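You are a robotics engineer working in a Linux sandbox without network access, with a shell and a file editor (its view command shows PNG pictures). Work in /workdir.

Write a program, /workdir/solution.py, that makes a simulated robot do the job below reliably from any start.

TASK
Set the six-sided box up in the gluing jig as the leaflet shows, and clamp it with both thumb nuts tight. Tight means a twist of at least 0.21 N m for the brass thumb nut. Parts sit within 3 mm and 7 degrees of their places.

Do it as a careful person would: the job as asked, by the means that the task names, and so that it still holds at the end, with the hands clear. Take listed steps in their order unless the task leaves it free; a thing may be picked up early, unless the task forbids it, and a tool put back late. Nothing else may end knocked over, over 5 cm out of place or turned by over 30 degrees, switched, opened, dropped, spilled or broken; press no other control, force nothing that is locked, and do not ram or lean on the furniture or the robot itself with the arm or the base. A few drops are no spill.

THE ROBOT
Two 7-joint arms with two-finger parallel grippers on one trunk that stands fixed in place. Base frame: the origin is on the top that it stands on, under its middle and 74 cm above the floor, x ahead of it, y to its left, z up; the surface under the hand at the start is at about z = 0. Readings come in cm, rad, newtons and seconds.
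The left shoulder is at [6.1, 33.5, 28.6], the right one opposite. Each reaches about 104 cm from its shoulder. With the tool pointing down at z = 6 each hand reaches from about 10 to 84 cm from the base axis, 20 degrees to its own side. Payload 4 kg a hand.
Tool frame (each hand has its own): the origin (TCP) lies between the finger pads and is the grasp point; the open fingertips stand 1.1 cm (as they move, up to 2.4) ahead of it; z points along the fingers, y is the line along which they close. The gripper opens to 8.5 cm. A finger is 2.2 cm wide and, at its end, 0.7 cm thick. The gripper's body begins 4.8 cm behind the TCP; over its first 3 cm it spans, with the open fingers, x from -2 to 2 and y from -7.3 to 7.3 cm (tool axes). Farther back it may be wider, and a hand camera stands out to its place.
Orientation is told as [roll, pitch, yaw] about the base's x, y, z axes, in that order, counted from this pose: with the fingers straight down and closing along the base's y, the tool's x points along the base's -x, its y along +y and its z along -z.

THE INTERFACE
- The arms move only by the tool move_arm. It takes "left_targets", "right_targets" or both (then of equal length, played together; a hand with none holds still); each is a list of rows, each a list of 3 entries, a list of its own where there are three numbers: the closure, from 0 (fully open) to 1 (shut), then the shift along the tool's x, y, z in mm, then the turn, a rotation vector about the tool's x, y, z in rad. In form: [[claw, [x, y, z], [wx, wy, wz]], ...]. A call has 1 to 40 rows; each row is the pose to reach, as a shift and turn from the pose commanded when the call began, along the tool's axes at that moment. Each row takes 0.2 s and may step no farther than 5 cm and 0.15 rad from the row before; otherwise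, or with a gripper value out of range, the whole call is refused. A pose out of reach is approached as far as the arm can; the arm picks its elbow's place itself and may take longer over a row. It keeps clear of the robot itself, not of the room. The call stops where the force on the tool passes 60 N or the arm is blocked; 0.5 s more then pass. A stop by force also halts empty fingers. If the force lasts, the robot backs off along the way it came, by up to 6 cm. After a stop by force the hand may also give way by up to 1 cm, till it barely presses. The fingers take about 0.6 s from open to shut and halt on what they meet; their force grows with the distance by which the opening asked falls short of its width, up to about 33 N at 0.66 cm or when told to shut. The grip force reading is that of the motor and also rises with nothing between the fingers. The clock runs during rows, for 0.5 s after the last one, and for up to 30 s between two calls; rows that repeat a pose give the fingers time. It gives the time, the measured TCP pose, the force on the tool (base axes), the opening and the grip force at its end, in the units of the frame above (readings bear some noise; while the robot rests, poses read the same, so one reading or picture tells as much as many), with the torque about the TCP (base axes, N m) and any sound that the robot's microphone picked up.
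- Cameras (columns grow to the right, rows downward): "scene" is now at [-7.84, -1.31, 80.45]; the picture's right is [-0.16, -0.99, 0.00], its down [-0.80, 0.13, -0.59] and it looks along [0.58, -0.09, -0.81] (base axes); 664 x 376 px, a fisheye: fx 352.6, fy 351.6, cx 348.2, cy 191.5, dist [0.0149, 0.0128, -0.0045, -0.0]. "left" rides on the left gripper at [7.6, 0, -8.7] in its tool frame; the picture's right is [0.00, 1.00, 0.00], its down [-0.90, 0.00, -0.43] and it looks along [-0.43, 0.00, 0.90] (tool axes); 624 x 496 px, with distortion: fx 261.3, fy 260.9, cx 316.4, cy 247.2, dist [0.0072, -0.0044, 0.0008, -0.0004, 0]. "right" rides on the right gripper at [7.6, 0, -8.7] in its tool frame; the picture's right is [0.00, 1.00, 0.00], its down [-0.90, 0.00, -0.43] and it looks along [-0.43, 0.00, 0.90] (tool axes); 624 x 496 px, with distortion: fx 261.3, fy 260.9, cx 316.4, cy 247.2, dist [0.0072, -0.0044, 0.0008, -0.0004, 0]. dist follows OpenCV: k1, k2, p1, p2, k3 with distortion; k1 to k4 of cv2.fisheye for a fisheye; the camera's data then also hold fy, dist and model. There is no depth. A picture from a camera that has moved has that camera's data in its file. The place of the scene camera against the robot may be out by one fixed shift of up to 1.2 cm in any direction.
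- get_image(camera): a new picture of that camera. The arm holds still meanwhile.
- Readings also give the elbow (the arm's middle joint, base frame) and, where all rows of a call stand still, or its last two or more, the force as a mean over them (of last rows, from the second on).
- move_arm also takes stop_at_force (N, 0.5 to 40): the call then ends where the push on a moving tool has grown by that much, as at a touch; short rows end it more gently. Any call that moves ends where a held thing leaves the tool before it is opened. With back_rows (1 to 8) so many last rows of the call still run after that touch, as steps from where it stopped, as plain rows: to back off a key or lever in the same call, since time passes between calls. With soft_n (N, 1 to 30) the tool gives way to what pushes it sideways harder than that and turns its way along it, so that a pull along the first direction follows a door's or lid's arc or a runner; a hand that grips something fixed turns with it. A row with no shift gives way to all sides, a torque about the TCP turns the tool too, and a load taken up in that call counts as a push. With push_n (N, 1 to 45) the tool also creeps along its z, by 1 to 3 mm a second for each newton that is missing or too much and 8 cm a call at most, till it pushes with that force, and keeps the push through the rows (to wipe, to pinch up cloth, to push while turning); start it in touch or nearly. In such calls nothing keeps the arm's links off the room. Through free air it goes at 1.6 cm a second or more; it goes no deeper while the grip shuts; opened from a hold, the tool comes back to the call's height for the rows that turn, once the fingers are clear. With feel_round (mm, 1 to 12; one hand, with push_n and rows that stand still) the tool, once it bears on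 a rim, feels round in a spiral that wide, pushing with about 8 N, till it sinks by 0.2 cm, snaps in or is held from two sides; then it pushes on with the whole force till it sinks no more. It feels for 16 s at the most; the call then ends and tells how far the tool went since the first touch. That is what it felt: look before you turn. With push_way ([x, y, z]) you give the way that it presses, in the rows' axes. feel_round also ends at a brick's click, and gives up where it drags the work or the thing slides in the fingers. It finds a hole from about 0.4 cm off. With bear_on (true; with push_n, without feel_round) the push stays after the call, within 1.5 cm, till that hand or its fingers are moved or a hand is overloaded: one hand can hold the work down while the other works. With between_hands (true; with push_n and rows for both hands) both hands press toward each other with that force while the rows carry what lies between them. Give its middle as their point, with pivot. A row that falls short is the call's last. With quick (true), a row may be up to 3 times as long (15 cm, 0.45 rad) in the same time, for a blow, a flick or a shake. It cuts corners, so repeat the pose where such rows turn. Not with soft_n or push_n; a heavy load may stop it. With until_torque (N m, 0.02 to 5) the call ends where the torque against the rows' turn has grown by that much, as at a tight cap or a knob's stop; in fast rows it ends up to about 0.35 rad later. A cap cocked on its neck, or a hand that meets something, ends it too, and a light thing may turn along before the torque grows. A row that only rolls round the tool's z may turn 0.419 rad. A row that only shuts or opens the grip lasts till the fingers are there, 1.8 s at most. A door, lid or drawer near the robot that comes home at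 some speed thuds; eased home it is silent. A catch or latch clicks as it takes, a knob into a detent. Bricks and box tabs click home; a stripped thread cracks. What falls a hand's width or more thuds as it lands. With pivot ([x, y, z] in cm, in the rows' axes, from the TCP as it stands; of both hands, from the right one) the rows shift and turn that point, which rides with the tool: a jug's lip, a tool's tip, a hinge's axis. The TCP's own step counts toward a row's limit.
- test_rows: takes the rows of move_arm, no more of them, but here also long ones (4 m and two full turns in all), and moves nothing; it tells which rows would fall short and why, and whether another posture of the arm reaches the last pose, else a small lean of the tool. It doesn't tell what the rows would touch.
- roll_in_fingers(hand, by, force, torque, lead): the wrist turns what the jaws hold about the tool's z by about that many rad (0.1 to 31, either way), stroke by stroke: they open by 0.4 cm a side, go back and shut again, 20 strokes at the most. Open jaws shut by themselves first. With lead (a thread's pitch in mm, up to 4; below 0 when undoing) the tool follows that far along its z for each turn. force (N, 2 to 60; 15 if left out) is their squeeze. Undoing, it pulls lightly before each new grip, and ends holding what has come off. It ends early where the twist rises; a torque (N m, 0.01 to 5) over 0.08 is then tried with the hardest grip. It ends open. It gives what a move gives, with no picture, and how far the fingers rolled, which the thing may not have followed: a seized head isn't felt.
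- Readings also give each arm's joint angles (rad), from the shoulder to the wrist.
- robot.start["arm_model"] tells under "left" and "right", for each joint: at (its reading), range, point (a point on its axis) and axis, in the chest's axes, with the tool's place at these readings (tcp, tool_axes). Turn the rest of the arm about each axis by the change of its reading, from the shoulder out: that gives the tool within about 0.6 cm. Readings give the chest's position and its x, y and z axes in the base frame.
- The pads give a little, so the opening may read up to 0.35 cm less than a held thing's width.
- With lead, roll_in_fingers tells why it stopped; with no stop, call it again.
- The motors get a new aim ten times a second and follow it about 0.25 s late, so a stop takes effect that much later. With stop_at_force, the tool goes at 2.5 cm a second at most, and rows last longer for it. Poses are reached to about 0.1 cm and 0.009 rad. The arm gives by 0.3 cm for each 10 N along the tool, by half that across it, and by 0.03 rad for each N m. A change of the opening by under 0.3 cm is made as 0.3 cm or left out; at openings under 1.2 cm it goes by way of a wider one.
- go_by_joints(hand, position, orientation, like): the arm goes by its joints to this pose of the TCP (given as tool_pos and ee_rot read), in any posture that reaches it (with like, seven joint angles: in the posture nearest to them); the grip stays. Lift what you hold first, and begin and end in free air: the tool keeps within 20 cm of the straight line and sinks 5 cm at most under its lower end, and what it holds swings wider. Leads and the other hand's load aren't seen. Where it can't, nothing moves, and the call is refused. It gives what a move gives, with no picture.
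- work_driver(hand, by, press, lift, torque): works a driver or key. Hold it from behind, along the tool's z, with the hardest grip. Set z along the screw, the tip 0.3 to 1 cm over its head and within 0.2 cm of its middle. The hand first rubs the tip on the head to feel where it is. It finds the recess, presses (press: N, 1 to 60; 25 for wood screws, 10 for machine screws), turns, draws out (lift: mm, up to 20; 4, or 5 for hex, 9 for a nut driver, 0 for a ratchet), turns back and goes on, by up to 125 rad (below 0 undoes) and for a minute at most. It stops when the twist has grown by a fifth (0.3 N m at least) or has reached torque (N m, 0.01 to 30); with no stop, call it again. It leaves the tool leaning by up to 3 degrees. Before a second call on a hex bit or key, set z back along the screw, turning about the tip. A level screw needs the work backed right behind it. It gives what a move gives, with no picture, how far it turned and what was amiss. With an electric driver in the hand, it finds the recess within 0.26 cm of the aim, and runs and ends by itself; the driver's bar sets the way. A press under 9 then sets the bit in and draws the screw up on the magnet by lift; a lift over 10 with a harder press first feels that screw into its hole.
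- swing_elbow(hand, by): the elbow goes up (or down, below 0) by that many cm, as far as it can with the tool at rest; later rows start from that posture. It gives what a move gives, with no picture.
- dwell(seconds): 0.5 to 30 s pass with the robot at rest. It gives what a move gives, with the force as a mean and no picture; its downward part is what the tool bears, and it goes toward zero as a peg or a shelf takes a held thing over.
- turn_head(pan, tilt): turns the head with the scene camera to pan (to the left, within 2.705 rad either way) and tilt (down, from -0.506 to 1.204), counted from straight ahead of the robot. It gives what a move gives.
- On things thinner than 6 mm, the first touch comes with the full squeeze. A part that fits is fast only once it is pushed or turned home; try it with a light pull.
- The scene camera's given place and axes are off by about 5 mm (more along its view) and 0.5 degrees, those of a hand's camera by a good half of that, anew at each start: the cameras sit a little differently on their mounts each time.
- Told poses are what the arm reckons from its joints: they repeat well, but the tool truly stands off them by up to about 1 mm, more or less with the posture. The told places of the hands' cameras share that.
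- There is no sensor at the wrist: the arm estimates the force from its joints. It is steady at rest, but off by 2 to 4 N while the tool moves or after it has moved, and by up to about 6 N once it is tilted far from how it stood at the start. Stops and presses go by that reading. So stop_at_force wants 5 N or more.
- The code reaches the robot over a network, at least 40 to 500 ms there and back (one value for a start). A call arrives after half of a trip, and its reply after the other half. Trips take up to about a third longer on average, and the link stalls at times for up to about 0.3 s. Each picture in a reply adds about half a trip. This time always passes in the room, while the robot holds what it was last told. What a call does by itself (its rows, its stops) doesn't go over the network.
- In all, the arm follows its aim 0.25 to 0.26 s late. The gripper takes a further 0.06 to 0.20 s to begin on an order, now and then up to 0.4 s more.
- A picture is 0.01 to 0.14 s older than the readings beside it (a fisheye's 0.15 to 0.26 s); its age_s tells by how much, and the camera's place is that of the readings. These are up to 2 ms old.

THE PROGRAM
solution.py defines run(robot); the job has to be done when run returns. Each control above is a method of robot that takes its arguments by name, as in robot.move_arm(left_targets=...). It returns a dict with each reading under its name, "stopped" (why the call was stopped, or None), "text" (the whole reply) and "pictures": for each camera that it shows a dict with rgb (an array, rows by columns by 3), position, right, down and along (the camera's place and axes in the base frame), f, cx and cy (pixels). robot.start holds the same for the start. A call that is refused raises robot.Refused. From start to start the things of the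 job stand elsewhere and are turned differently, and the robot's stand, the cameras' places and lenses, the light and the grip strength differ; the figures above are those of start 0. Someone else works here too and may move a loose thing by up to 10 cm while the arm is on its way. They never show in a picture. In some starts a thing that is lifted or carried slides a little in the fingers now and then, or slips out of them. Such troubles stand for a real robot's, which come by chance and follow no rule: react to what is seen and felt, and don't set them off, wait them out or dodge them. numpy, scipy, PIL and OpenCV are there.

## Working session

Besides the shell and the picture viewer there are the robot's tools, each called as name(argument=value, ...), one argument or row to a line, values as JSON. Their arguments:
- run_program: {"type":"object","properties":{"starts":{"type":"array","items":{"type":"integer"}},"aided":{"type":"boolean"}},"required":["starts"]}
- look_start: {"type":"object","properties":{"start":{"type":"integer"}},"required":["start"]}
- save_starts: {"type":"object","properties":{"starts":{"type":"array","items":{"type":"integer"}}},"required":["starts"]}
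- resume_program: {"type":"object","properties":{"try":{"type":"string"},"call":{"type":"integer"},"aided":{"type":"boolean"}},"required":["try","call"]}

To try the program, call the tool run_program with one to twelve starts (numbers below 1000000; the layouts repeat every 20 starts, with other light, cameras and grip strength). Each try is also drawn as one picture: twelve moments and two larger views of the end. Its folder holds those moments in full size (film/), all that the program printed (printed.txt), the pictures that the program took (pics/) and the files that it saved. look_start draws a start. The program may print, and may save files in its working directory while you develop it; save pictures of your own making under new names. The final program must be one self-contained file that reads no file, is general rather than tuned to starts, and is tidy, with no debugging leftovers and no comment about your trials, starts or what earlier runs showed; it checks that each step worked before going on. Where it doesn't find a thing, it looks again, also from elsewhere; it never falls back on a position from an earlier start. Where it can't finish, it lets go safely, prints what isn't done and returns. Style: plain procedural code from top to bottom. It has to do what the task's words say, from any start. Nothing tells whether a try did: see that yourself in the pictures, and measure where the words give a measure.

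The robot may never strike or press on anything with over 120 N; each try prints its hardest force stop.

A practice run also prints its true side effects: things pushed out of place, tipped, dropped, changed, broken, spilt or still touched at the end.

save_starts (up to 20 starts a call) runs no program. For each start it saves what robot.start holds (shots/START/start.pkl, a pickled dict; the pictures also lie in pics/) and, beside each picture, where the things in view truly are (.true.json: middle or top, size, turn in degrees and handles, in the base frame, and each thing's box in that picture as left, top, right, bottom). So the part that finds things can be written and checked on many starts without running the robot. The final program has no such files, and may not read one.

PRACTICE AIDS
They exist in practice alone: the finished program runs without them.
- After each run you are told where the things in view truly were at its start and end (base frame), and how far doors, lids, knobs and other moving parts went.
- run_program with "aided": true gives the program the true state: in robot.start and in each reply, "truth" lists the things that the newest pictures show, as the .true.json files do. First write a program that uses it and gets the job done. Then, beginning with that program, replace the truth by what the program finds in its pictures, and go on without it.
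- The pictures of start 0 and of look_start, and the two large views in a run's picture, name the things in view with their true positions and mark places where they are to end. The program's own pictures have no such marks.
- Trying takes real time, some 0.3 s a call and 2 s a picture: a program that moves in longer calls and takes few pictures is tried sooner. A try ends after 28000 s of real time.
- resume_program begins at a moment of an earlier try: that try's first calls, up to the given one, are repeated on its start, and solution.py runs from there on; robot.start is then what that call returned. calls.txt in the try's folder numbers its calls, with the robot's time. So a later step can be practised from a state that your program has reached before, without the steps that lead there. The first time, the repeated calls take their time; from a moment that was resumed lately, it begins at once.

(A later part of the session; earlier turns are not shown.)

```bash
cd /workdir && rm -rf src_v8 && cp -r src src_v8 && sed -n 1,560p solution.py
```

```text
"""Sets the six-sided box up in the gluing jig and clamps it with both thumb nuts.

The leaflet's order: six walls, six corner blocks, bottom board, pressing pad, clamp bar, two nuts.
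Every part is found by fitting its edges to pictures of the hand cameras, measured again in the
fingers, set in its place by feel and then checked by eye.

Lengths are in cm and angles in degrees (joints in rad). A pose is a 4 x 4 matrix. Once the jig is
found, poses are told in its frame: the origin on the bench under its middle, x away from the robot,
the studs along y.
"""
import functools
import itertools

import cv2
import numpy as np
from numpy.linalg import inv, norm
from scipy.optimize import least_squares
from scipy.spatial.transform import Rotation


# ---------------------------------------------------------------- geometry

def frame(x=0.0, y=0.0, z=0.0, yaw=0.0, pitch=0.0, roll=0.0):
    pose = np.eye(4)
    pose[:3, :3] = Rotation.from_euler("xyz", [roll, pitch, yaw], degrees=True).as_matrix()
    pose[:3, 3] = x, y, z
    return pose


def twist(vector):
    """The pose given by a shift and a rotation vector."""
    pose = np.eye(4)
    pose[:3, :3] = cv2.Rodrigues(np.array(vector[3:], float))[0]
    pose[:3, 3] = vector[:3]
    return pose


def untwist(pose):
    return np.r_[pose[:3, 3], Rotation.from_matrix(pose[:3, :3]).as_rotvec()]


def moved(pose, points):
    return np.asarray(points, float) @ pose[:3, :3].T + pose[:3, 3]


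def raised(pose, by):
    return frame(z=by) @ pose


def gap(one, other):
    """How far two poses are apart: the distance and the angle."""
    step = untwist(inv(one) @ other)
    return norm(step[:3]), np.degrees(norm(step[3:]))


def near(one, other, length, angle):
    return np.all(np.less(gap(one, other), (length, angle)))


def heading_of(direction):
    return np.degrees(np.arctan2(direction[1], direction[0]))


def box(x, y, z):
    """A box from its ranges, as its middle's pose and its half sizes."""
    low, high = np.array([x, y, z], float).T
    return frame(*(low + high) / 2), (high - low) / 2


def placed(pose, boxes):
    return [(pose @ middle, half) for middle, half in boxes]


def swollen(boxes, by):
    return [(middle, half + by) for middle, half in boxes]


def corners(boxes):
    signs = np.array(list(itertools.product((-1, 1), repeat=3)))
    return np.vstack([moved(middle, signs * half) for middle, half in boxes])


def skin(boxes, step=0.7):
    """Points all over the faces of boxes."""
    points = []
    for middle, half in boxes:
        axes = [np.linspace(-1, 1, int(2 * size / step) + 2) for size in half]
        grid = np.stack(np.meshgrid(*axes), -1).reshape(-1, 3)
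        points.append(moved(middle, grid[np.abs(grid).max(1) == 1] * half))
    return np.vstack(points)


def distance(points, boxes):
    """Each point's distance from the nearest box, below 0 inside one."""
    if not boxes:
        return np.full(len(points), 99.0)
    middles, halves = (np.array(each) for each in zip(*boxes))
    out = np.abs((points - middles[:, None, :3, 3]) @ middles[:, :3, :3]) - halves[:, None]
    outside = np.maximum(out, 0)
    inside = np.minimum(np.maximum(np.maximum(out[..., 0], out[..., 1]), out[..., 2]), 0)
    return (np.sqrt(np.einsum("bpk,bpk->bp", outside, outside)) + inside).min(0)


def hidden(place, points, boxes):
    """Which points lie behind a box, as seen from a place."""
    covered, nearly = np.zeros(len(points), bool), 1 - 0.3 / norm(points - place, axis=1)
    for middle, half in boxes:
        start, way = (place - middle[:3, 3]) @ middle[:3, :3], (points - place) @ middle[:3, :3] + 1e-9
        one, other = (-half - start) / way, (half - start) / way
        enters, leaves = np.minimum(one, other).max(1), np.maximum(one, other).min(1)
        covered |= (enters < leaves) & (enters > 0) & (enters < nearly)
    return covered


def polygon(radius, sides):
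    turn = np.arange(sides) * 2 * np.pi / sides
    return radius * np.c_[np.cos(turn), np.sin(turn)]


def hexagon(half_width):
    return polygon(half_width / np.cos(np.pi / 6), 6)


def oblong(half_x, half_y):
    return np.array([(half_x, half_y), (-half_x, half_y), (-half_x, -half_y), (half_x, -half_y)])


def hex_boxes(half_width, z):
    side = half_width * np.tan(np.pi / 6)
    slab = box((-side, side), (-half_width, half_width), z)
    return [(frame(yaw=yaw) @ slab[0], slab[1]) for yaw in (0, 60, 120)]


def solid(layers, step):
    """Samples of the edges of a solid whose outline is given at several heights.

    A row holds a point, the edge's direction and the normals of the two faces that meet there,
    each as long as its face is wide.
    """
    rings = [np.c_[outline, np.full(len(outline), z)] for z, outline in layers]
    count, outline = len(rings[0]), layers[0][1]
    sides = [np.cross(np.roll(low, -1, 0) - low, high - low) for low, high in zip(rings, rings[1:])]
    top = np.tile([0, 0, np.prod(np.ptp(outline, axis=0))], (count, 1))
    faces = [-top] + sides + [top]
    lines = [(ring[i], ring[(i + 1) % count], faces[k][i], faces[k + 1][i])
             for k, ring in enumerate(rings) for i in range(count)]
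    lines += [(rings[k][i], rings[k + 1][i], faces[k + 1][i - 1], faces[k + 1][i])
              for k in range(len(sides)) for i in range(count)]
    rows = []
    for start, end, one, other in lines:
        length = norm(end - start)
        number = max(2 if start[2] == end[2] and count < 10 else 1, round(length / step))
        rows += [np.r_[start + (end - start) * (i + 0.5) / number, np.r_[end - start, one, other] / length]
                 for i in range(number)]
    return np.array(rows)


def rim(outline, z, step, facing=1):
    """Samples of an outline that shows from above (or from below, with facing -1)."""
    rows = solid([(z - 1, outline), (z, outline)], step)
    rows = rows[rows[:, 2] == z]
    rows[:, 6:9] = rows[:, 9:12] = 0, 0, 9 * facing
    return rows


def turned(pose, rows):
    """Edge samples carried to a pose."""
    rows = (rows.reshape(-1, 3) @ pose[:3, :3].T).reshape(-1, 12)
    rows[:, :3] += pose[:3, 3]
    return rows


# ---------------------------------------------------------------- the jig, the parts and the bench

STUD_Y, STUD_TOP, WALL_TOP = 9.8, 11.2, 5.7
SIDES = [frame(yaw=30 + 60 * k) for k in range(6)]
TIPS = [frame(yaw=60 * k) for k in range(6)]


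def block_outline(apex):
    half = np.array([(0.9, 0.9), (0.48, 1.3), (-apex - 0.75, 1.3)])
    return np.vstack([half, (-apex, 0), half[::-1] * [1, -1]])


def holes(radius, height, places=(0,)):
    return np.vstack([turned(frame(x), rim(polygon(radius, 12), z, 1, facing))
                      for x in places for z, facing in ((0, -1), (height, 1))])


# A part's frame lies in the middle of its foot (a block's at its hole, with the notch toward -x).
EDGES = {
    "jig": np.vstack([rim(hexagon(4.83), 2.6, 0.7), rim(oblong(10, 12.5), 1.2, 2.5)]
                     + [turned(side @ frame(5.845), rim(oblong(0.38, 1.22), 2.6, 0.7)) for side in SIDES]
                     + [turned(frame(y=y), rim(polygon(radius, sides), z, 1))
                        for y in (-STUD_Y, STUD_Y) for radius, sides, z in ((0.3, 6, STUD_TOP), (0.82, 12, 8.95))]),
    "leaflet": turned(frame(pitch=-61) @ frame(15.3), rim(oblong(15.3, 21.3), 0, 1.5)),
    "wall": solid([(0, oblong(2.85, 0.15)), (4.5, oblong(2.85, 0.15))], 0.3),
    "block": np.vstack([solid([(0, block_outline(0.88)), (0.4, block_outline(1.16)), (5.1, block_outline(1.16)),
                               (5.5, block_outline(0.88))], 0.4), holes(0.41, 5.5)]),
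    "board": solid([(0, hexagon(5.3)), (0.3, hexagon(5.3))], 0.5),
    "pad": np.vstack([solid([(0, hexagon(5.2)), (0.9, hexagon(5.2))], 0.6), rim(polygon(1.78, 20), 2.9, 1)]),
    "bar": np.vstack([solid([(0, oblong(11.5, 1.3)), (1.3, oblong(11.5, 1.3))], 0.6),
                      holes(0.48, 1.3, (-STUD_Y, STUD_Y))]),
    "nut": np.vstack([solid([(0.6, polygon(1.495, 24)), (1.7, polygon(1.495, 24))], 0.45), holes(0.42, 1.7),
                      rim(polygon(0.91, 16), 0, 1, -1)]),
}
EDGES["bar_ends"] = EDGES["bar"][np.abs(EDGES["bar"][:, 1]) < 1.2]          # its two end faces and its holes
BOXES = {
    "wall": [box((-2.85, 2.85), (-0.15, 0.15), (0, 4.5))],
    "block": [box((-1.9, 0.9), (-1.3, 1.3), (0, 5.5))],
    "board": hex_boxes(5.3, (0, 0.3)),
    "pad": hex_boxes(5.2, (0, 0.9)) + hex_boxes(1.7, (0.9, 2.9)),
    "bar": [box((-11.5, 11.5), (-1.3, 1.3), (0, 1.3))],
    "nut": hex_boxes(1.4, (0, 1.7)),
}
# What of a part may hide its own edges.
BODY = {"block": [box((-1.0, 0.45), (-1.25, 1.25), (0.05, 5.45))]
        + [box((-1.75, -1.0), side, (0.4, 5.1)) for side in ((1.17, 1.25), (-1.25, -1.17))],
        "nut": hex_boxes(0.78, (0.05, 0.6))}
SEATS = {
    "wall": [side @ frame(5.15, 0, 1.2, yaw=90) for side in SIDES],
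    "block": [tip @ frame(7.4, 0, 1.2) for tip in TIPS],
    "board": [frame(z=WALL_TOP)],
    "pad": [frame(z=6.0)],
    "bar": [frame(z=8.9, yaw=90)],
    "nut": [frame(0, y, 10.2) for y in (-STUD_Y, STUD_Y)],
}
HAND = {"wall": "left", "block": "right", "board": "left", "pad": "left", "bar": "right", "nut": "right"}
OTHER = {"left": "right", "right": "left"}

# What is fixed to the bench with the jig, as zones to keep out of.
BENCH_TOP = [box((-44, 40), (-65, 120), (-20, 0))]
JIG_BOXES = (
    [box((-10, 10), (-12.5, 12.5), (0, 1.2))] + hex_boxes(4.9, (1.2, 2.6))
    + [(side @ frame(5.8, 0, 1.9), np.array([0.45, 1.2, 0.7])) for side in SIDES]
    + [(tip @ frame(7.4, 0, 2.9), np.array([0.35, 0.35, 1.7])) for tip in TIPS]
    + [box((-r, r), (y - r, y + r), (1.2, top))
       for y in (-STUD_Y, STUD_Y) for r, top in ((0.8, 9), (0.4, STUD_TOP))])
LEAFLET_BOXES = [(frame(pitch=29) @ frame(4, 0, 15.3), np.array([4, 21.3, 15.3])), box((8, 20), (-21.3, 21.3), (0, 15))]
ROBOT_BOXES = [box((-10, 6), (-5.5, 5.5), (0, 90))] + [box((1.2, 10.8), (y - 4.8, y + 4.8), (0, 24)) for y in (-33, 33)]
RACK_SLOTS = -6 + 3.6 * np.arange(6)
ROOM_BOXES = [
    box((-8.1, 14.1), (17, 22), (0, 2)),                                        # rack of the walls
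    box((-6.2, -1.8), (30, 37), (0, 2)),                                        # holder of the board
    box((-11, 19), (44.3, 120), (0, 12)),                                       # the neighbouring kit
    box((17, 37), (68, 120), (0, 27)),                                          # its leaflet
    box((-60, 60), (-90, -63), (0, 150)),                                       # side wall
    box((37.3, 60), (-90, 120), (0, 150)),                                      # back wall
]


# ---------------------------------------------------------------- what is known while the job runs

STATE = {}


def begin(robot):
    STATE.clear()
    STATE.update(robot=robot, reading=robot.start, model=robot.start["arm_model"],
                 chest=np.array(robot.start["chest position"], float), fixed=[], lost=None,
                 loose={kind: [] for kind in SEATS}, seated={kind: {} for kind in SEATS})
    for hand in OTHER:
        STATE[hand] = {"jig": np.eye(4), "mount_error": np.eye(4), "aim": None, "load": None,
                       "barred": [], "bench_colour": None, "opening": reading(hand, "width")}
        STATE[hand]["mount"] = inv(tool(hand)) @ camera_pose(robot.start["pictures"][hand])


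def reading(hand, name):
    return STATE["reading"][f"{hand}_{name}"]


def command(control, **arguments):
    """Calls a control of the robot, keeps its readings and tells why it stopped, if it did."""
    try:
        STATE["reading"] = getattr(STATE["robot"], control)(**arguments)
    except STATE["robot"].Refused as refusal:
        return f"refused: {refusal}"
    return STATE["reading"]["stopped"]


def refused(stopped):
    return bool(stopped) and stopped.startswith("refused")


def touched(stopped):
    return bool(stopped) and "as much as was asked" in stopped


def standing():
    """The boxes of all that is fixed to the bench, the robot's own feet included."""
    return placed(inv(STATE["right"]["jig"]), ROBOT_BOXES) + STATE["fixed"]


def obstacles(without=None):
    """The boxes of all that stands on the bench."""
    boxes = standing()
    for kind in SEATS:
        for pose in STATE["loose"][kind] + list(STATE["seated"][kind].values()):
            if pose is not without:
                boxes += placed(pose, BOXES[kind])
    return boxes


# ---------------------------------------------------------------- the arms

DOWN = np.diag([-1.0, 1.0, -1.0, 1.0])
JOINT_LIMITS = np.array([2.8, 2.0, 2.8, 2.46, 2.0, 1.92, 2.8])


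def tool_at(x, y, z, heading, lean=0.0):
    """A pose of the tool with the fingers down. Its camera looks toward the heading; lean tips the wrist that way."""
    return frame(x, y, z, yaw=heading, pitch=lean) @ DOWN


def tool(hand):
    told = frame(*reading(hand, "tool_pos"), *np.degrees(reading(hand, "ee_rot"))[::-1]) @ DOWN
    return inv(STATE[hand]["jig"]) @ told


def joints(hand):
    return np.array(reading(hand, "joint angles"), float)


def forward(hand, angles):
    """The tool's pose at these joint angles, and a point and the direction of each joint's axis."""
    model = STATE["model"][hand]
    pose = inv(STATE[hand]["jig"])
    pose[:3, 3] += pose[:3, :3] @ STATE["chest"]
    points, axes = [], []
    for axis, point, turn in zip(np.array(model["axis"]), np.array(model["point"]), angles - model["at"]):
        points.append(moved(pose, point))
        axes.append(pose[:3, :3] @ axis)
        step = twist(np.r_[0, 0, 0, axis / norm(axis) * turn])
        step[:3, 3] = point - step[:3, :3] @ point
        pose = pose @ step
    end = np.eye(4)
    end[:3, :3], end[:3, 3] = np.transpose(model["tool_axes"]), model["tcp"]
    return pose @ end, np.array(points), np.array(axes)


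def posture(hand, pose):
    """Joint angles for a pose with the elbow upright over the line from shoulder to wrist, or None."""
    told = STATE[hand]["jig"] @ pose
    out = moved(told, [0, 0, -31]) - STATE["chest"] - STATE["model"][hand]["point"][1]
    if not 25 < norm(out) < 72:
        return None
    swing = np.arctan2(out[1], out[0]) * np.sign(STATE["model"][hand]["axis"][0][2])
    elbow = np.arccos((out @ out - 42.1 ** 2 - 31.4 ** 2) / (2 * 42.1 * 31.4))
    shoulder = np.arccos(out[2] / norm(out)) - np.arcsin(31.4 * np.sin(elbow) / norm(out))
    angles = np.array([swing, shoulder, 0, elbow, 0, 0, 0])
    _, _, axes = forward(hand, angles)
    forearm = axes[4] * np.sign(axes[4] @ (inv(STATE[hand]["jig"])[:3, :3] @ out + [0, 0, -20]))
    bend = np.cross(forearm, pose[:3, 2])
    angles[4] = np.arctan(np.cross(axes[5], bend) @ axes[4] / (axes[5] @ bend + 1e-9))
    angles[5] = np.arctan2(forward(hand, angles)[2][5] @ bend, forearm @ pose[:3, 2])
    reached, _, axes = forward(hand, angles)
    angles[6] = np.arctan2(np.cross(reached[:3, 0], pose[:3, 0]) @ axes[6], reached[:3, 0] @ pose[:3, 0])
    return solved(hand, pose, angles, JOINT_LIMITS)


def solved(hand, pose, angles, limits):
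    """Joint angles for a pose, near the given ones and within limits, or None."""
    for _ in range(20):
        reached, points, axes = forward(hand, angles)
        turn = cv2.Rodrigues(pose[:3, :3] @ reached[:3, :3].T)[0].ravel()
        error = np.r_[(pose - reached)[:3, 3] / 30, turn]
        if np.abs(error).max() < 2e-3:
            return angles if np.all(np.abs(angles) < limits) else None
        slopes = np.r_[np.cross(axes, reached[:3, 3] - points).T / 30, axes.T]
        slopes[:, 2] *= 0.05
        angles = angles + slopes.T @ np.linalg.solve(slopes @ slopes.T + 2e-4 * np.eye(6), error)
    return None


def fingertip(opening):
    """How far the fingertips stand ahead of the tool's origin."""
    return np.sqrt(5.75 ** 2 - (opening / 2 - 0.55) ** 2) - 3.3


@functools.lru_cache(maxsize=None)
def fingers(opening):
    """The boxes of the fingers and their linkage in the tool's frame."""
    inner, tip = opening / 2, fingertip(opening)
    knuckle = np.interp(opening, [0, 2.6, 4.3, 8.5], [5.7, 6.1, 6.3, 6.4]), np.interp(opening, [0, 8.5], [-6.2, -8.7])
    boxes = [box((-1.1, 1.1), (inner, inner + 0.75), (tip - 0.7, tip)),
             box((-1.1, 1.1), (inner, inner + 1.3), (tip - 4.2, tip - 0.7)),
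             box((-1.4, 1.4), (inner, inner + 3.1), (tip - 5.5, tip - 4.2))]
    links = ((inner + 2.5, tip - 5), knuckle, 1.2), ((inner + 0.7, tip - 4.6), (1.3, -7.7), 1.95)
    for start, end, half_width in links:
        (y, z), (dy, dz) = np.add(start, end) / 2, np.subtract(end, start)
        boxes.append((frame(0, y, z, roll=np.degrees(np.arctan2(dz, dy))),
                      np.array([half_width, np.hypot(dy, dz) / 2 + 0.4, 0.65])))
    return boxes + placed(frame(yaw=180), boxes)


@functools.lru_cache(maxsize=None)
def hand_balls(opening):
    """The hand as balls (x, y, z, radius) in the tool's frame: fingers, body, camera and wrist."""
    points = skin(fingers(opening))
    body = [(0, -2, -8.3, 2.3), (0, 2, -8.3, 2.3), (0, 0, -12.5, 4.5), (-3.8, 0, -10.2, 2.9), (8.3, 0, -10, 2.6),
            (5.2, 0, -11.8, 1.6), (0, 0, -17, 4.5), (5, -2, -17.5, 3.2), (5, 2, -17.5, 3.2), (0, 0, -22, 4.8),
            (0, 0, -27, 5), (0, 0, -31, 6)]
    return np.vstack([np.c_[points, np.zeros(len(points))], body])


def arm_balls(hand, angles):
    _, points, _ = forward(hand, angles)
    line = np.vstack([np.linspace(points[1], points[3], 9), np.linspace(points[3], points[5], 7)])
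    return np.c_[line, np.full(len(line), 5.5)]


def hand_room(pose, opening, boxes):
    """The least distance of a hand from the boxes and, but for its fingers, from the bench."""
    balls = hand_balls(round(opening, 1))
    points, thin = moved(pose, balls[:, :3]), balls[:, 3] == 0
    near = [one for one in boxes if norm(one[0][:3, 3] - pose[:3, 3]) < norm(one[1]) + 14]
    thick = distance(points[~thin], boxes + BENCH_TOP) - balls[~thin, 3]
    return min(distance(points[thin], near).min(), thick.min())


def arm_room(hand, angles):
    balls = arm_balls(hand, angles)[3:]
    return (distance(balls[:, :3], standing()) - balls[:, 3]).min()


def arms_apart(hand, pose, angles):
    """The least distance between this arm, in the given posture, and the other one as it stands."""
    both = []
    for side, at, posed in ((hand, pose, angles), (OTHER[hand], tool(OTHER[hand]), joints(OTHER[hand]))):
        balls = np.vstack([hand_balls(0.0)[-12:], (0, 0, -3, 6)])
        balls[:, :3] = moved(at, balls[:, :3])
        both.append(np.vstack([balls, arm_balls(side, posed)]))
    one, other = both
    return (norm(one[:, None, :3] - other[:, :3], axis=2) - one[:, None, 3] - other[:, 3]).min()


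def aim(hand):
    """The pose that the hand was last told to take."""
    told = STATE[hand]["aim"]
    return tool(hand) if told is None else inv(STATE[hand]["jig"]) @ told


def play(hand, poses, **options):
    """Runs poses as rows of move_arm and tells why the arm stopped, if it did."""
    claw = 1 - min(STATE[hand]["opening"], 8.5) / 8.5
    for first in range(0, len(poses), 40):
        if STATE[hand]["load"] and not still_held(hand):
            return "dropped"
        chunk = poses[first:first + 40]
        start = aim(hand)
        steps = [untwist(inv(start) @ pose) for pose in chunk]
        rows = [[claw, (step[:3] * 10).tolist(), step[3:].tolist()] for step in steps]
        stopped = command("move_arm", **{f"{hand}_targets": rows}, **options)
        STATE[hand]["aim"] = STATE[hand]["jig"] @ chunk[-1]
        if stopped or gap(tool(hand), chunk[-1])[0] > 1:
            way = [pose for one, other in zip([start] + chunk, chunk) for pose in line(one, other, 0.03)] + [start]
            nearest = min(way, key=lambda pose: norm((pose - tool(hand))[:3, 3]))
            STATE[hand]["aim"] = STATE[hand]["jig"] @ nearest if touched(stopped) else None
            return stopped or "fell short"
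    return None


def line(start, end, pace, turn=7.0):
    """Poses on the straight way from one pose to another, at most pace and turn apart."""
    length, angle = gap(start, end)
    step = untwist(inv(start) @ end)
    count = int(max(length / pace, angle / turn)) + 1
    return [start @ twist(step * k / count) for k in range(1, count + 1)]


def slide(hand, pose, pace=2.0, **options):
    return play(hand, line(aim(hand), pose, pace) + [pose], **options)


def set_opening(hand, opening):
    STATE[hand]["opening"] = opening
    if abs(reading(hand, "width") - opening) > 0.1:
        play(hand, [aim(hand)] * 2)


def jump(hand, pose, angles):
    """Goes by the joints to a pose and a posture."""
    told = STATE[hand]["jig"] @ pose
    orientation = Rotation.from_matrix((told @ DOWN)[:3, :3]).as_euler("xyz")
    stopped = command("go_by_joints", hand=hand, position=told[:3, 3].tolist(), orientation=orientation.tolist(),
                      like=angles.tolist())
    STATE[hand]["aim"] = None if stopped else told
    return stopped


def room_at(hand, angles, boxes):
    """How far the hand, its load and its arm keep from other things in a posture, and that arm from the other."""
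    pose, load = forward(hand, angles)[0], STATE[hand]["load"]
    carried = skin(placed(pose @ load["grip"], BOXES[load["kind"]]), 1.0) if load else pose[None, :3, 3]
    return np.array([hand_room(pose, reading(hand, "width"), boxes), distance(carried, boxes + BENCH_TOP).min(),
                     arm_room(hand, angles), arms_apart(hand, pose, angles)])


def swing(one, other, step):
    return np.linspace(one, other, int(np.abs((other - one) * (4, 4, 2, 3, 2, 2, 1)).max() / step) + 2)[1:]


def route(hand, first, last):
    """Postures through which the arm can swing freely from the first to the last, or None."""
    boxes, limits = obstacles(), np.max([JOINT_LIMITS, np.abs(first) + 0.05], axis=0)
    ends, chance = [(angles, room_at(hand, angles, boxes)) for angles in (first, last)], np.random.default_rng(0)

    def clear(angles):
        needed = np.min([room - 0.15 + 2.5 * max(norm(angles - end) - 0.1, 0) for end, room in ends], axis=0)
        return np.all(room_at(hand, angles, boxes) > np.minimum(needed, 1.2))

    def free(one, other):
        return all(map(clear, chance.permutation(swing(one, other, 0.2))))

    def shortened(way):
        if len(way) == 1:
            return []
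        far = next(k for k in range(len(way) - 1, 0, -1) if k == 1 or free(way[0], way[k]))
        return [way[far]] + shortened(way[far:])

    if free(first, last):
        return [last]
    for level in (15, 19, 24, 30):
        poses = [forward(hand, angles)[0] for angles in (first, last)]
        way = [first] + [solved(hand, raised(pose, max(0, level - pose[2, 3])), angles, limits)
                         for pose, angles in zip(poses, (first, last))] + [last]
        if all(angles is not None for angles in way) and all(free(way[k], way[k + 1]) for k in (1, 0, 2)):
            return shortened(way)
    trees = [[first]], [[last]]
    for _ in range(900):
        via = first + (last - first) * chance.uniform(-0.1, 1.1)
        via += chance.normal(size=7) * (0.4, 0.3, 0, 0.4, 0.5, 0.5, 0.8)
        if np.any(np.abs(via) > limits) or forward(hand, via)[0][2, 2] > -0.4:
            continue
        ways = [min(tree, key=lambda way: norm(way[-1] - via)) for tree in trees]
        for tree, way in zip(trees, ways):
            tree += [way + [angles] for angles in list(itertools.takewhile(clear, swing(way[-1], via, 0.2)))[-1:]]
        if all(np.allclose(tree[-1][-1], via) for tree in trees):
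            return shortened(ways[0] + [via] + ways[1][::-1])
    return None


def creep(hand, pose, angles):
    """Goes to a posture in short steps, by rows where need be, as long as the arm keeps to its way."""
    for step in swing(joints(hand), angles, 0.5):
        stopped = jump(hand, forward(hand, step)[0], step)
        if refused(stopped):
            stopped = slide(hand, forward(hand, step)[0])
        if stopped or np.abs(joints(hand) - step).max() > 0.3 or arm_room(hand, joints(hand)) < 1:
            return stopped or "strayed"
    return slide(hand, pose)


def travel(hand, pose):
    """Takes the hand to a pose in free air, round all that is in the way. Tells whether it got there."""
    last = None if pose is None else posture(hand, pose)
    way = None if last is None else route(hand, joints(hand), last)
    for angles in way or ():
        target = pose if angles is last else forward(hand, angles)[0]
        stopped = jump(hand, target, angles)
```

```bash
cd /workdir && sed -n 561,1100p solution.py
```

```text
        if refused(stopped):
            stopped = creep(hand, target, angles)
        if stopped or (STATE[hand]["load"] and not still_held(hand)):
            return False
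    return way is not None


def still_held(hand):
    return reading(hand, "width") > 0.12 and abs(reading(hand, "width") - STATE[hand]["load"]["width"]) < 0.35


# ---------------------------------------------------------------- pictures

def camera_pose(picture):
    pose = np.eye(4)
    axes = np.transpose([picture["right"], picture["down"], picture["along"]])
    pose[:3, :3], pose[:3, 3] = Rotation.from_matrix(axes).as_matrix(), picture["position"]
    return pose


def look(hand):
    return as_view(hand, STATE["robot"].get_image(camera=hand)["pictures"][hand], reading(hand, "width"))


def as_view(hand, picture, opening):
    """A picture with what the fitting needs: its lens, the slopes of its colours and where the fingers hide things."""
    image = np.asarray(picture["rgb"], np.float32)
    view = {"hand": hand, "told": camera_pose(picture), "image": cv2.GaussianBlur(image, (0, 0), 0.6),
            "lens": (picture["f"], picture["fy"], picture["cx"], picture["cy"], *picture["dist"][:4])}
    soft = cv2.GaussianBlur(image, (0, 0), 1.0)
    dx, dy = (cv2.Sobel(soft, cv2.CV_32F, *order, scale=1 / 8) for order in ((1, 0), (0, 1)))
    view["slopes"] = cv2.GaussianBlur(np.dstack([dx * dx, dx * dy, dy * dy]).reshape(*dx.shape[:2], 3, 3).sum(3),
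                                      (0, 0), 0.7)
    view["field"] = np.zeros(image.shape[:2], np.uint8)
    view["field"][4:int(picture["cy"] + 0.62 * picture["fy"]), 4:-4] = 1
    into_camera = inv(STATE[hand]["mount"] @ STATE[hand]["mount_error"])
    view["fingers"], view["free"] = placed(into_camera, swollen(fingers(round(opening, 1)), 0.1)), view["field"].copy()
    for one in view["fingers"]:
        hull = cv2.convexHull(np.round(to_pixels(view, corners([one]))).astype(np.int32))
        cv2.fillConvexPoly(view["free"], hull, 0)
    return view


def eye(view):
    """Where the camera truly was."""
    return inv(STATE[view["hand"]]["jig"]) @ view["told"] @ STATE[view["hand"]]["mount_error"]


def tool_of(view):
    return inv(STATE[view["hand"]]["jig"]) @ view["told"] @ inv(STATE[view["hand"]]["mount"])


def to_pixels(view, points):
    """Points in the camera's frame as columns and rows."""
    fx, fy, cx, cy, k1, k2, p1, p2 = view["lens"]
    depth = np.maximum(points[..., 2], 0.5)
    x, y = points[..., 0] / depth, points[..., 1] / depth
    r2 = np.minimum(x * x + y * y, 3)
    gain = 1 + r2 * (k1 + r2 * k2)
    return np.stack([fx * (x * gain + 2 * p1 * x * y + p2 * (r2 + 2 * x * x)) + cx,
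                     fy * (y * gain + 2 * p2 * x * y + p1 * (r2 + 2 * y * y)) + cy], -1)


def sample(image, pixels):
    column = np.clip(pixels[..., 0] + 0.5, 0, image.shape[1] - 1).astype(int)
    return image[np.clip(pixels[..., 1] + 0.5, 0, image.shape[0] - 1).astype(int), column]


def in_sight(view, points, rows):
    """For edge samples in the camera's frame: their pixels, their normals there and which of them face the camera."""
    pixels = to_pixels(view, points)
    along = rows[:, 3:5] * points[..., 2:] - points[..., :2] * rows[:, 5:6]
    across = along[..., ::-1] * [1, -1] / (norm(along, axis=-1, keepdims=True) + 1e-9)
    away = norm(points, axis=-1)
    one, other = (-view["lens"][0] * (points * rows[:, k:k + 3]).sum(-1) / away ** 2 for k in (6, 9))
    bend = (rows[:, 6:9] * rows[:, 9:12]).sum(1) / norm(rows[:, 6:9], axis=1) / norm(rows[:, 9:12], axis=1)
    crease = (np.minimum(one, other) > 2.2) & ((bend < 0.9) | (norm(rows[:, 6:9], axis=1) > 8.9))
    return pixels, across, ((one * other < 0) | crease) & (points[..., 2] > 1)


def nearest_edges(view, pixels, across, reach):
    """Looks across each sample for the steepest change of colour: how far off it is, and whether there is one."""
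    steps = np.arange(-reach - 1, reach + 1.01, 0.5)
    profile = 0
    for side in (-1.2, 0, 1.2):
        spots = (pixels + side * across[:, ::-1] * [1, -1])[:, None] + steps[:, None] * across[:, None]
        profile = profile + cv2.remap(view["image"], spots.astype(np.float32), None, cv2.INTER_LINEAR) / 3
    slope, steps = norm(profile[:, 2:] - profile[:, :-2], axis=2), steps[2:-2]
    before, here, after = slope[:, :-2], slope[:, 1:-1], slope[:, 2:]
    peaks = np.where((here >= before) & (here >= after) & (here > 3.5), np.sqrt(here), 0)
    best = np.arange(len(pixels)), np.argmax(peaks * np.exp(-(steps / reach) ** 2), 1)
    bow = np.minimum(before[best] - 2 * here[best] + after[best], -1e-6)
    return steps[best[1]] + 0.25 * (before[best] - after[best]) / bow, peaks[best] > 0


def fit(views, shape, pose, slack, cover=(), tint=None, pivot=None, reaches=(4, 2.5, 1.5, 1.5), mount_slack=(0,) * 6):
    """Moves a shape from its guessed pose till its edges lie on those of the pictures.

    slack tells how far it may be off, along and about the pivot's axes. Gives the pose, the share of
    its visible edges that were found and the change of the camera's mount.
    """
    pivot = frame(*pose[:3, 3]) if pivot is None else pivot
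    sigma = np.r_[slack[:3], np.radians(slack[3:]), mount_slack[:3], np.radians(mount_slack[3:])]
    free, change = np.flatnonzero(sigma), np.zeros(12)
    eyes, rest, edges = [eye(view) for view in views], inv(pivot) @ pose, EDGES[shape]

    def relative(camera, change):
        return inv(camera @ twist(change[6:])) @ pivot @ twist(change[:6]) @ rest

    def misses(change):
        return np.concatenate([((to_pixels(view, moved(relative(camera, change), points)) - target) * across).sum(1)
                               for view, camera, points, target, across in matches])

    for reach in reaches:
        matches, visible = [], 0
        for view, camera in zip(views, eyes):
            seen_at = relative(camera, change)
            rows = turned(seen_at, edges)
            pixels, across, shown = in_sight(view, rows[:, :3], rows)
            shown &= sample(view["field"], pixels) > 0
            screens = view["fingers"] + placed(inv(camera), cover) + placed(seen_at, BODY.get(shape, ()))
            shown[shown] = ~hidden(np.zeros(3), rows[shown, :3], screens)
            if shown.any():
                pixels, across, visible = pixels[shown], across[shown], visible + shown.sum()
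                shift, found = nearest_edges(view, pixels, across, reach)
                if tint and reach < 2:
                    found &= np.any([sample(tinted(view, tint), pixels + side * across) for side in (-2, 2)], axis=0)
                matches.append((view, camera, edges[shown][found, :3],
                                (pixels + shift[:, None] * across)[found], across[found]))
        if visible < 8:
            return pose, 0.0, np.eye(4)
        for _ in range(3):
            error = misses(change)
            slopes = np.transpose([(misses(change + 1e-4 * np.eye(12)[k]) - error) / 1e-4 for k in free])
            weighted = slopes.T * 4 / (1 + (3.5 * error / reach) ** 2)
            change[free] -= np.linalg.solve(weighted @ slopes + np.diag(sigma[free] ** -2.0),
                                            weighted @ error + change[free] / sigma[free] ** 2)
    return pivot @ twist(change[:6]) @ rest, (np.abs(misses(change)) < 0.8).sum() / visible, twist(change[6:])


def scan(view, shape, pose, shifts):
    """How well the picture's edges match a shape at a pose, for each of many shifts of it."""
    into_camera = inv(eye(view))
    rows = turned(into_camera @ pose, np.random.default_rng(0).permutation(EDGES[shape])[:140])
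    scores = []
    for chunk in np.array_split(shifts @ into_camera[:3, :3].T, len(shifts) // 1500 + 1):
        pixels, across, facing = in_sight(view, rows[:, :3] + chunk[:, None], rows)
        shown = facing & (sample(view["free"], pixels) > 0)
        xx, xy, yy = np.moveaxis(sample(view["slopes"], pixels), -1, 0)
        steep = xx * across[..., 0] ** 2 + 2 * xy * across[..., 0] * across[..., 1] + yy * across[..., 1] ** 2
        strength = np.maximum(np.sqrt(np.abs(steep)) - np.sqrt(np.abs(xx + yy - steep)), 0)
        scores.append((shown * strength / (strength + 5)).sum(1) / np.maximum(shown.sum(1), 0.5 * facing.sum(1) + 1))
    return np.concatenate(scores)


def best_match(view, shape, poses, shifts):
    """Each pose at the shift that suits the picture best, with its score, the best first."""
    scores = [scan(view, shape, pose, shifts) for pose in poses]
    return sorted(((one.max(), frame(*shifts[one.argmax()]) @ pose) for one, pose in zip(scores, poses)),
                  key=lambda match: -match[0])


def fit_part(views, kind, guess, *terms):
    """Fits a part and gives its pose and support.

    The bar's long edges match wherever it is slid along them, so its ends and holes are sought on that line too.
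    """
    fits = [fit(views, kind, guess, *terms)[:2]]
    if kind == "bar":
        pose = fits[0][0]
        shifts = span(12, 0.05)[:, None] * pose[:3, 0]
        scores = sum(scan(view, "bar_ends", pose, shifts) for view in views)
        fits.append(fit(views, kind, frame(*shifts[scores.argmax()]) @ pose, *terms)[:2])
    return max(fits, key=lambda one: one[1])


def grid(xs, ys, zs=(0,)):
    return np.stack(np.meshgrid(xs, ys, zs), -1).reshape(-1, 3).astype(float)


def span(reach, step):
    count = int(reach / step)
    return np.arange(-count, count + 1) * step


def tinted(view, tint):
    """Where the picture may show a material, judged by its colour against the bench's."""
    if tint not in view:
        bench = STATE[view["hand"]]["bench_colour"]
        soft = cv2.GaussianBlur(view["image"], (0, 0), 1.8 if tint == "green" else 1)
        red, green, blue = np.moveaxis(np.log((soft + 4) / (bench + 4)), -1, 0)
        warm, yellow = red - green, green - blue
        mask = {"red": (warm > 0.45) & (yellow < 0.25),
                "brass": (yellow > 0.5) | ((green > 0.3) & (yellow > 0.15) & (warm < 0.08)),
                "green": (yellow - warm > 0.044) & (yellow < 0.3) & (warm < 0.03) | (green < -0.45) & (warm < 0.05),
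                "wood": (yellow > 0.15) & (warm > -0.02) & (warm < 0.4) & (green > -0.3),
                "card": (yellow > 0.06) & (yellow < 0.32) & (warm > 0) & (warm < 0.25)}[tint]
        if tint == "brass":
            glare = (soft[..., 1] > 225) & (green > 0.2)
            mask |= glare & (cv2.dilate(mask.astype(np.uint8), np.ones((31, 31))) > 0)
        view[tint] = cv2.morphologyEx(mask.astype(np.uint8), cv2.MORPH_CLOSE, np.ones((5, 5))) > 0
    return view[tint]


# ---------------------------------------------------------------- finding the jig and the parts

TINT = {"jig": "wood", "wall": "card", "block": "red", "board": "card", "pad": "wood", "bar": "green", "nut": "brass"}
# Points of a part that have its colour, from wherever they are seen.
CORE = {
    "jig": np.vstack([(0, 0, 2.6), np.c_[hexagon(3.5), np.full(6, 2.6)]]),
    "wall": grid([0, -2, 2], [0], [3.2, 4]),
    "block": grid([-0.3], [0], [2.75, 1, 4.5]),
    "board": np.vstack([(0, 0, 0.15), np.c_[hexagon(3.3), np.full(6, 0.15)]]),
    "pad": np.vstack([(0, 0, 0.9), np.c_[hexagon(3.9), np.full(6, 0.9)]]),
    "bar": grid([0, -4, 4, -8, 8], [0], [0.9]),
    "nut": grid([0, -0.9, 0.9], [0], [1.2]),
}
BENCH_AREA = (-42, 36), (-62, 44)
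# How a part stands to begin with: its pose, its possible turns and where on the bench it may be.
STANDS = {
    "wall": [(frame(z=0.6), [90], ((x, x + 0.1), (18.5, 20.6))) for x in RACK_SLOTS],
    "block": [(frame(), range(0, 360, 10), BENCH_AREA)],
    "board": [(frame(z=5.9, roll=90), [90], ((-6, -2), (30, 37)))],
    "pad": [(frame(), range(0, 60, 3), BENCH_AREA)],
    "bar": [(frame(), np.arange(0, 180, 1.5), BENCH_AREA)],
    "nut": [(frame(), [0], BENCH_AREA)],
}
# A fallen block lies on its back, on a side or on its notch; a nut stands on its rim, lies upside down or leans.
ON_RIM, UPSIDE_DOWN, LEANING = frame(z=1.46, pitch=90), frame(z=1.7, pitch=180), frame(z=0.65, pitch=46.5)
LYING = {"block": [frame(z=height, roll=roll) @ frame(pitch=90) @ frame(0.5, 0, -2.75)
                   for roll, height in ((0, 1.4), (90, 1.3), (180, 1.4))],
         "nut": [ON_RIM, UPSIDE_DOWN]}
FALLEN = {kind: [(raised(stand, z), turns, area) for stand, turns in stands
                 for z, area in ((0, BENCH_AREA), (1.2, ((-10, 10), (-12.5, 12.5))))]
          for kind, stands in {"block": [(stand, range(0, 360, 10)) for stand in [frame()] + LYING["block"]],
                               "nut": [(frame(), [0]), (UPSIDE_DOWN, [0]), (ON_RIM, range(0, 360, 10)),
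                                       (LEANING, range(0, 360, 10))]}.items()}


def middle_of(kind, pose):
    return (pose @ BOXES[kind][0][0])[:3, 3]


def lying(kind, pose):
    return kind in LYING and pose[2, 2] < 0.8


def fit_loose(views, kind, guess, cover):
    """Fits a loose part and gives its pose and support. Only a fallen one, seen twice, may come out tilted."""
    slack = (0.4, 0.4, 0.2, 2, 2, 8) if lying(kind, guess) and len(views) > 1 else (0.4, 0.4, 0.02, 0.2, 0.2, 8)
    return fit_part(views, kind, guess, slack, cover, TINT[kind], frame(*middle_of(kind, guess)))


def bench_colour(view):
    """The commonest colour of a picture taken from above."""
    colours = cv2.GaussianBlur(view["image"], (0, 0), 2)[view["free"] > 0][::7]
    hues = np.diff(np.log(colours + 4), axis=1)
    counts, *bins = np.histogram2d(*hues.T, bins=np.arange(-0.6, 0.6, 0.01))
    peak = np.unravel_index(cv2.GaussianBlur(counts, (0, 0), 1.5).argmax(), counts.shape)
    return np.median(colours[norm(hues - [bins[0][peak[0]], bins[1][peak[1]]] - 0.005, axis=1) < 0.04], axis=0)


def candidates(view, shape, stands, within=None):
    """Poses at which a shape has the right colour, the best match of edges first."""
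    into_camera, mask, core = inv(eye(view)), tinted(view, TINT[shape]), CORE[shape]

    def has_tint(points, unseen):
        pixels = to_pixels(view, moved(into_camera, points))
        return np.where(sample(view["free"], pixels) > 0, sample(mask, pixels), unseen)

    found = []
    for stand, turns, (xs, ys) in stands:
        stand = frame(*-moved(stand, core[0])[:2]) @ stand
        places = grid(np.arange(*xs, 0.25), np.arange(*ys, 0.25))
        if within is not None:
            places = places[norm(places[:, :2] - within[0][:2], axis=1) < within[1]]
        places = places[has_tint(places + moved(stand, core[0]), False)]
        for turn in turns:
            pose, shifts = frame(yaw=turn) @ stand, places
            for point in moved(pose, core[1:]):
                shifts = shifts[has_tint(shifts + point, True)]
            if len(shifts):
                scores = scan(view, shape, pose, shifts)
                found += [(scores[k], frame(*shifts[k]) @ pose) for k in np.argsort(-scores)[:40] if scores[k] > 0.2]
    return sorted(found, key=lambda one: -one[0])


def overlap(kind, one, other):
    return distance(moved(one, CORE[kind]), placed(other, BOXES[kind])).min() < 0.8


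def in_line(view, kind, pose, others):
    """Whether the picture's patch of a part is also that of other parts, in front of it or behind it."""
    place, boxes = eye(view)[:3, 3], [one for other in others for one in placed(other, BOXES[kind])]
    return hidden(place, place + 2 * (moved(pose, CORE[kind]) - place), boxes).mean() > 0.5


def spot(views, kind, within=None):
    """The loose parts of a kind that pictures show."""
    stands = FALLEN[kind] if kind in FALLEN and STATE["lost"] is not None else STANDS[kind]
    guesses = [one for view in views for one in candidates(view, kind, stands, within)]
    seated, tried, found = list(STATE["seated"][kind].values()), [], []
    for score, guess in sorted(guesses, key=lambda one: -one[0]):
        rivals = [(best, one) for best, one in tried if norm(middle_of(kind, one) - middle_of(kind, guess)) < 2.5]
        alike = [one for _, one in rivals if gap(guess, one)[1] < 50]
        if rivals and score < 0.75 * rivals[0][0] or len(alike) >= 2 or any(near(guess, one, 0.7, 25) for one in alike):
            continue
        if len(tried) >= 90:
            break
        tried.append((score, guess))
        pose, support = fit_loose(views, kind, guess, STATE["fixed"])
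        if kind == "nut" and abs(pose[2, 2]) < 0.9:
            support -= 0.2 / len(views)         # a nut seldom comes to rest on its rim
        if support > 0.55 and distance(middle_of(kind, pose)[None], STATE["fixed"])[0] > 0:
            found.append((support, pose))
    parts = []
    for support, pose in sorted(found, key=lambda one: -one[0]):
        doubled = kind == "block" and all(in_line(view, kind, pose, seated + parts) for view in views)
        if not doubled and not any(overlap(kind, pose, other) for other in seated + parts):
            parts.append(pose)
    return parts


def take_stock(views, kinds, within=None):
    """Brings the list of loose parts up to date with pictures."""
    for kind in kinds:
        seen = spot(views, kind, within)
        kept = [pose for pose in STATE["loose"][kind] if not any(overlap(kind, pose, one) for one in seen)]
        STATE["loose"][kind] = kept + seen


def sighting(hand, target, away, headings, leans=(0,), below=12.0):
    """A pose from which the camera sees a point that far off and that many degrees from the tool's axis."""
    sight = STATE[hand]["mount"][:3, 3] + away * np.array([-np.sin(np.radians(below)), 0, np.cos(np.radians(below))])
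    for lean, heading in itertools.product(leans, headings):
        pose = tool_at(*target, heading, lean) @ frame(*-sight)
        angles = posture(hand, pose)
        if angles is not None and min(hand_room(pose, 8.5, obstacles()), arm_room(hand, angles)) > 1.5:
            return pose
    return None


def park(hand):
    """Takes a hand up and out of the other's way."""
    side = 1 if hand == "left" else -1
    pose = inv(STATE[hand]["jig"]) @ tool_at(32, 36 * side, 33, 180)
    return gap(tool(hand), pose)[0] < 1 or travel(hand, pose) or jump(hand, pose, posture(hand, pose)) is None


def fit_jig(view, guess):
    """Fits the jig about a guessed pose, allowing for a camera that sits off its told place."""
    shifts = grid(span(2.1, 0.15), span(2.1, 0.15), span(1.5, 0.3))
    _, guess = best_match(view, "jig", [guess @ frame(yaw=turn) for turn in (0, -1.2, 1.2)], shifts)[0]
    return fit([view], "jig", guess, (0.5, 0.5, 0.5, 0.5, 0.5, 1.5))[:2]


def find_jig(hand):
    """Looks for the jig from above, from one place after another, and gives its pose."""
    side = 1 if hand == "left" else -1
    for x, y in ((36, 5 * side), (28, -10 * side), (42, 20 * side), (44, -10 * side)):
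        pose = sighting(hand, (x, y, 0), 43, (180, 225, 135), (10,), 15)
        if not travel(hand, pose):
            continue
        view = look(hand)
        STATE[hand]["bench_colour"] = bench_colour(view)
        stands = [(frame(), range(-90, 90, 3), ((10, 70), (-40, 40)))]
        for _, guess in candidates(view, "jig", stands)[:1]:
            jig, support = fit_jig(view, guess)
            if support > 0.6:
                return frame(*jig[:2, 3], yaw=heading_of(jig[:, 0]))
    return None


def calibrate(hand):
    """Views the jig from all round to learn both where it is and how the camera truly sits on the hand."""
    side = 1 if hand == "left" else -1
    if STATE[hand]["bench_colour"] is None:
        if not any(travel(hand, sighting(hand, (x, 0, 0), 38, (180, 225, 135), (10, 20, 0), 15)) for x in (-8, -2, 4)):
            return False
        STATE[hand]["bench_colour"] = bench_colour(look(hand))
    views, seen = [], []
    for heading, lean, away in ((180, 0, 23), (90, -20, 26), (10, 0, 23), (-80, 0, 23), (-150, 20, 23),
                                (135, 10, 28), (50, -10, 28), (-40, 0, 28)):
        pose = sighting(hand, (0, 0, 2), away, side * (heading + np.array([0, 20, -20, 40, -40])), (lean,))
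        if len(views) < 5 and travel(hand, pose):
            view = look(hand)
            jig, support = fit_jig(view, np.eye(4))
            if support > 0.6:
                views, seen = views + [view], seen + [jig]
    if len(views) < 3:
        return False

    def misses(errors):
        apart = [untwist(inv(twist(errors[:6])) @ eye(view) @ twist(errors[6:]) @ inv(eye(view)) @ jig)
                 for view, jig in zip(views, seen)]
        return np.r_[np.ravel(apart / np.repeat([0.07, 0.004], 3)),
                     errors / (1, 1, 0.06, 0.001, 0.001, 0.03, 0.4, 0.4, 0.4, 0.006, 0.006, 0.006)]

    errors = least_squares(misses, np.zeros(12)).x
    STATE[hand]["mount_error"] = STATE[hand]["mount_error"] @ twist(errors[6:])
    jig, support, change = fit(views, "jig", twist(errors[:6]), (0.1, 0.1, 0.03, 0.05, 0.05, 0.2),
                               reaches=(2, 1.5, 1.5), mount_slack=(0.1,) * 6)
    STATE[hand].update(jig=STATE[hand]["jig"] @ jig, mount_error=STATE[hand]["mount_error"] @ change)
    return support > 0.5


def find_leaflet(hand):
    """Finds where the leaflet stands behind the jig. Gives its boxes, wider ones if it is not made out."""
    for y in (0, -15, 15):
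        pose = sighting(hand, (12, y, 0), 42, (180, 200, 160), (15, 5, 25), 20)
        if travel(hand, pose):
            view, shifts = look(hand), grid(np.arange(12, 24, 0.25), span(20, 0.25))
            _, guess = best_match(view, "leaflet", [frame(yaw=turn) for turn in span(8, 1)], shifts)[0]
            leaflet, support, _ = fit([view], "leaflet", guess, (0.5, 0.5, 0, 0, 1, 2))
            if support > 0.5:
                return placed(leaflet, LEAFLET_BOXES)
    return placed(frame(16, -3), LEAFLET_BOXES) + placed(frame(16, 8), LEAFLET_BOXES)


LOOKOUTS = {"left": [(3, 22, 27), (10, 32, 32), (-6, 26, 30), (18, 28, 30), (-18, 15, 34)],
            "right": [(-12, -20, 38), (8, -36, 38), (-12, -46, 36), (-20, 2, 34), (20, -42, 32), (-26, -18, 30),
                      (-26, -48, 30), (4, -12, 30)]}


def missing(kind):
    return len(SEATS[kind]) - len(STATE["seated"][kind]) - len(STATE["loose"][kind])


def survey(hand, kinds):
    """Looks over the bench from one place after another till all the loose parts of these kinds are found."""
    for x, y, away in LOOKOUTS[hand]:
        if all(missing(kind) <= 0 for kind in kinds):
            return
        park(OTHER[hand])
        set_opening(hand, 8.5)
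        if travel(hand, sighting(hand, (x, y, 0), away, (180, 210, 150, 240, 120, 270, 90, 0), (5,), 15)):
            take_stock([look(hand)], kinds)


def search(kind):
    """Looks for a missing part, first round the place where one was lost and then all over the bench."""
    hand, place, views = HAND[kind], STATE["lost"], []
    park(OTHER[hand])
    set_opening(hand, 8.5)
    for heading in () if place is None else (180, 90, 270, 0):
        pose = sighting(hand, (*place[:2], 0), 28, heading + np.array([0, 30, -30]), (-10, 5, 20), 15)
        if missing(kind) > 0 and travel(hand, pose):
            views.append(look(hand))
            if len(views) > 1:
                take_stock(views[-2:], [kind], (place, 18))
    survey(hand, [kind])
    survey(OTHER[hand], [kind])


# ---------------------------------------------------------------- choosing a grip

def grip_at(point, heading, lean, depth, width, cost=0.0):
    """A way to hold a part: the tool's pose in the part's frame, with the point that deep between the fingertips."""
    return {"tool": tool_at(*point, heading, lean) @ frame(z=depth - fingertip(width)), "width": width,
            "cost": cost + abs(lean) / 20}


def low_grip(x, heading, lean, width, foot, cost=0.0):
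    """A grip whose lowest finger corner stands at a given height."""
    return grip_at((x, 0, foot + 1.1 * abs(np.sin(np.radians(lean)))), heading, lean, 0, width, cost)


def fallen_block_grips(stand, width):
    """The grips of a block that lies in a given way: across it, or by its two ends where there is no room for that."""
    across = [low_grip(x, heading, lean, width, 0.25, 0.5 + abs(x))
              for x in (0, -1.2, 1.2) for heading in (0, 180) for lean in LEANS]
    by_ends = [low_grip(0, heading, lean, 5.5, 0.25, 2) for heading in (90, 270) for lean in LEANS[:7]]
    return [dict(one, tool=inv(stand) @ one["tool"]) for one in across + by_ends]


LEANS = (0, 10, -10, 20, -20, 30, -30, 40, -40, 48, -48)
# The grips with which a part can be set in the jig.
GRIPS = {
    "wall": [low_grip(x, heading, lean, 0.3, foot, abs(x) / 3 + 4 * (foot - 2.2))
             for x in (0, -1.4, 1.4) for heading in (0, 180) for lean in LEANS[:7] for foot in (2.2, 2.6)],
    "block": [grip_at((-0.45, 0, 4.5), heading, lean, 0.9, 2.6) for heading in (0, 180) for lean in LEANS[:9]],
    "board": [dict(one, tool=frame(z=0.15, yaw=side, roll=-90) @ one["tool"], cost=one["cost"] + abs(side) / 30)
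              for one in (grip_at((0, 0, 4.5), heading, lean, 1.0, 0.3, abs(lean) / 5)
                          for heading in (0, 180) for lean in LEANS[:5]) for side in (0, 60, -60)],
    "pad": [low_grip(0, heading, lean, 3.55, 1.2) for heading in range(0, 360, 30) for lean in LEANS[:5]],
    "bar": [low_grip(x, heading, lean, 2.6, 0.25, abs(x) / 1.5)
            for x in (0, -1.5, 1.5, -3, 3) for heading in (0, 180) for lean in LEANS[:7]],
    "nut": [low_grip(0, heading, 0, 2.9, 0.35) for heading in range(0, 360, 30)],
}
# Further grips, good enough to move a part to another place on the bench.
SHIFTING_GRIPS = {
    "block": [grip_at((-0.5, 0, 4.3), heading, lean, 1.2, width, cost) for lean in LEANS
              for heading, width, cost in ((0, 2.6, 0), (180, 2.6, 0), (90, 2.8, 0.5), (270, 2.8, 0.5))]
    + [one for stand, width in zip(LYING["block"], (2.6, 2.8, 2.6)) for one in fallen_block_grips(stand, width)],
    "pad": [low_grip(0, heading, lean, 3.55, 1.2) for heading in range(0, 360, 30) for lean in LEANS[:9]],
    "bar": [low_grip(x, heading, lean, 2.6, 0.25, abs(x) / 1.5)
            for x in (0, -2.5, 2.5, -5, 5) for heading in (0, 180) for lean in LEANS],
    "nut": [dict(one, tool=side @ frame(yaw=heading) @ one["tool"])
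            for side, inward, foot in ((frame(), 0.4, 0.28), (UPSIDE_DOWN, 0.68, 0.2))
            for one in (low_grip(-inward * np.sin(np.radians(lean)), 0, lean, 2.9, foot) for lean in LEANS)
            for heading in range(0, 360, 30)],
}
SYMMETRIES = {
    "wall": [frame(), frame(yaw=180)],
    "block": [frame(), frame(z=5.5, roll=180)],
    "board": [frame(yaw=yaw) @ side for yaw in range(0, 360, 60) for side in (frame(), frame(z=0.3, roll=180))],
    "pad": [frame(yaw=yaw) for yaw in range(0, 360, 60)],
    "bar": [frame(), frame(yaw=180)],
    "nut": [frame(), frame(yaw=180)],
}
SPARE = 1.4         # how much wider than a part the fingers open around it
HOVER = 7.0         # how high over its grip the hand takes its last look


def downward(pose):
    return pose[2, 2] < -0.55


def reach_cost(hand, pose, width, boxes):
    """What speaks against coming straight down to a pose, or None where it can't be done."""
    if not downward(pose) or corners(placed(pose, fingers(width)))[:, 2].min() < 0.05 \
            or any(near(pose, one, 2, 15) for one in STATE[hand]["barred"]):
        return None
    low = posture(hand, pose)
    high = None if low is None else posture(hand, raised(pose, HOVER))
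    if high is None or np.abs(low - high).max() > 0.7:
        return None
    rooms = [hand_room(raised(pose, lift), width + SPARE, boxes) for lift in (0, 1.5, 3, 5)]
    rooms.append(hand_room(raised(pose, HOVER), 8.5, boxes))
    for_arm = min(arm_room(hand, low), arm_room(hand, high))
    if min(rooms) < 0.1 or min(for_arm, arms_apart(hand, pose, low)) < 1:
        return None
    return (6 * max(0, 0.9 - min(rooms)) + 0.5 * max(0, 5 - for_arm) + 3 * max(0, abs(low[6]) - 2.3)
            + 0.05 * abs(low[6] - joints(hand)[6]))


def plan(hand, parts, goals, grips):
    """The best part to take, the grip to take it with and the goal to bring it to, or None."""
    best, arrivals = None, {}
    for grip in sorted(grips, key=lambda one: one["cost"]):
```

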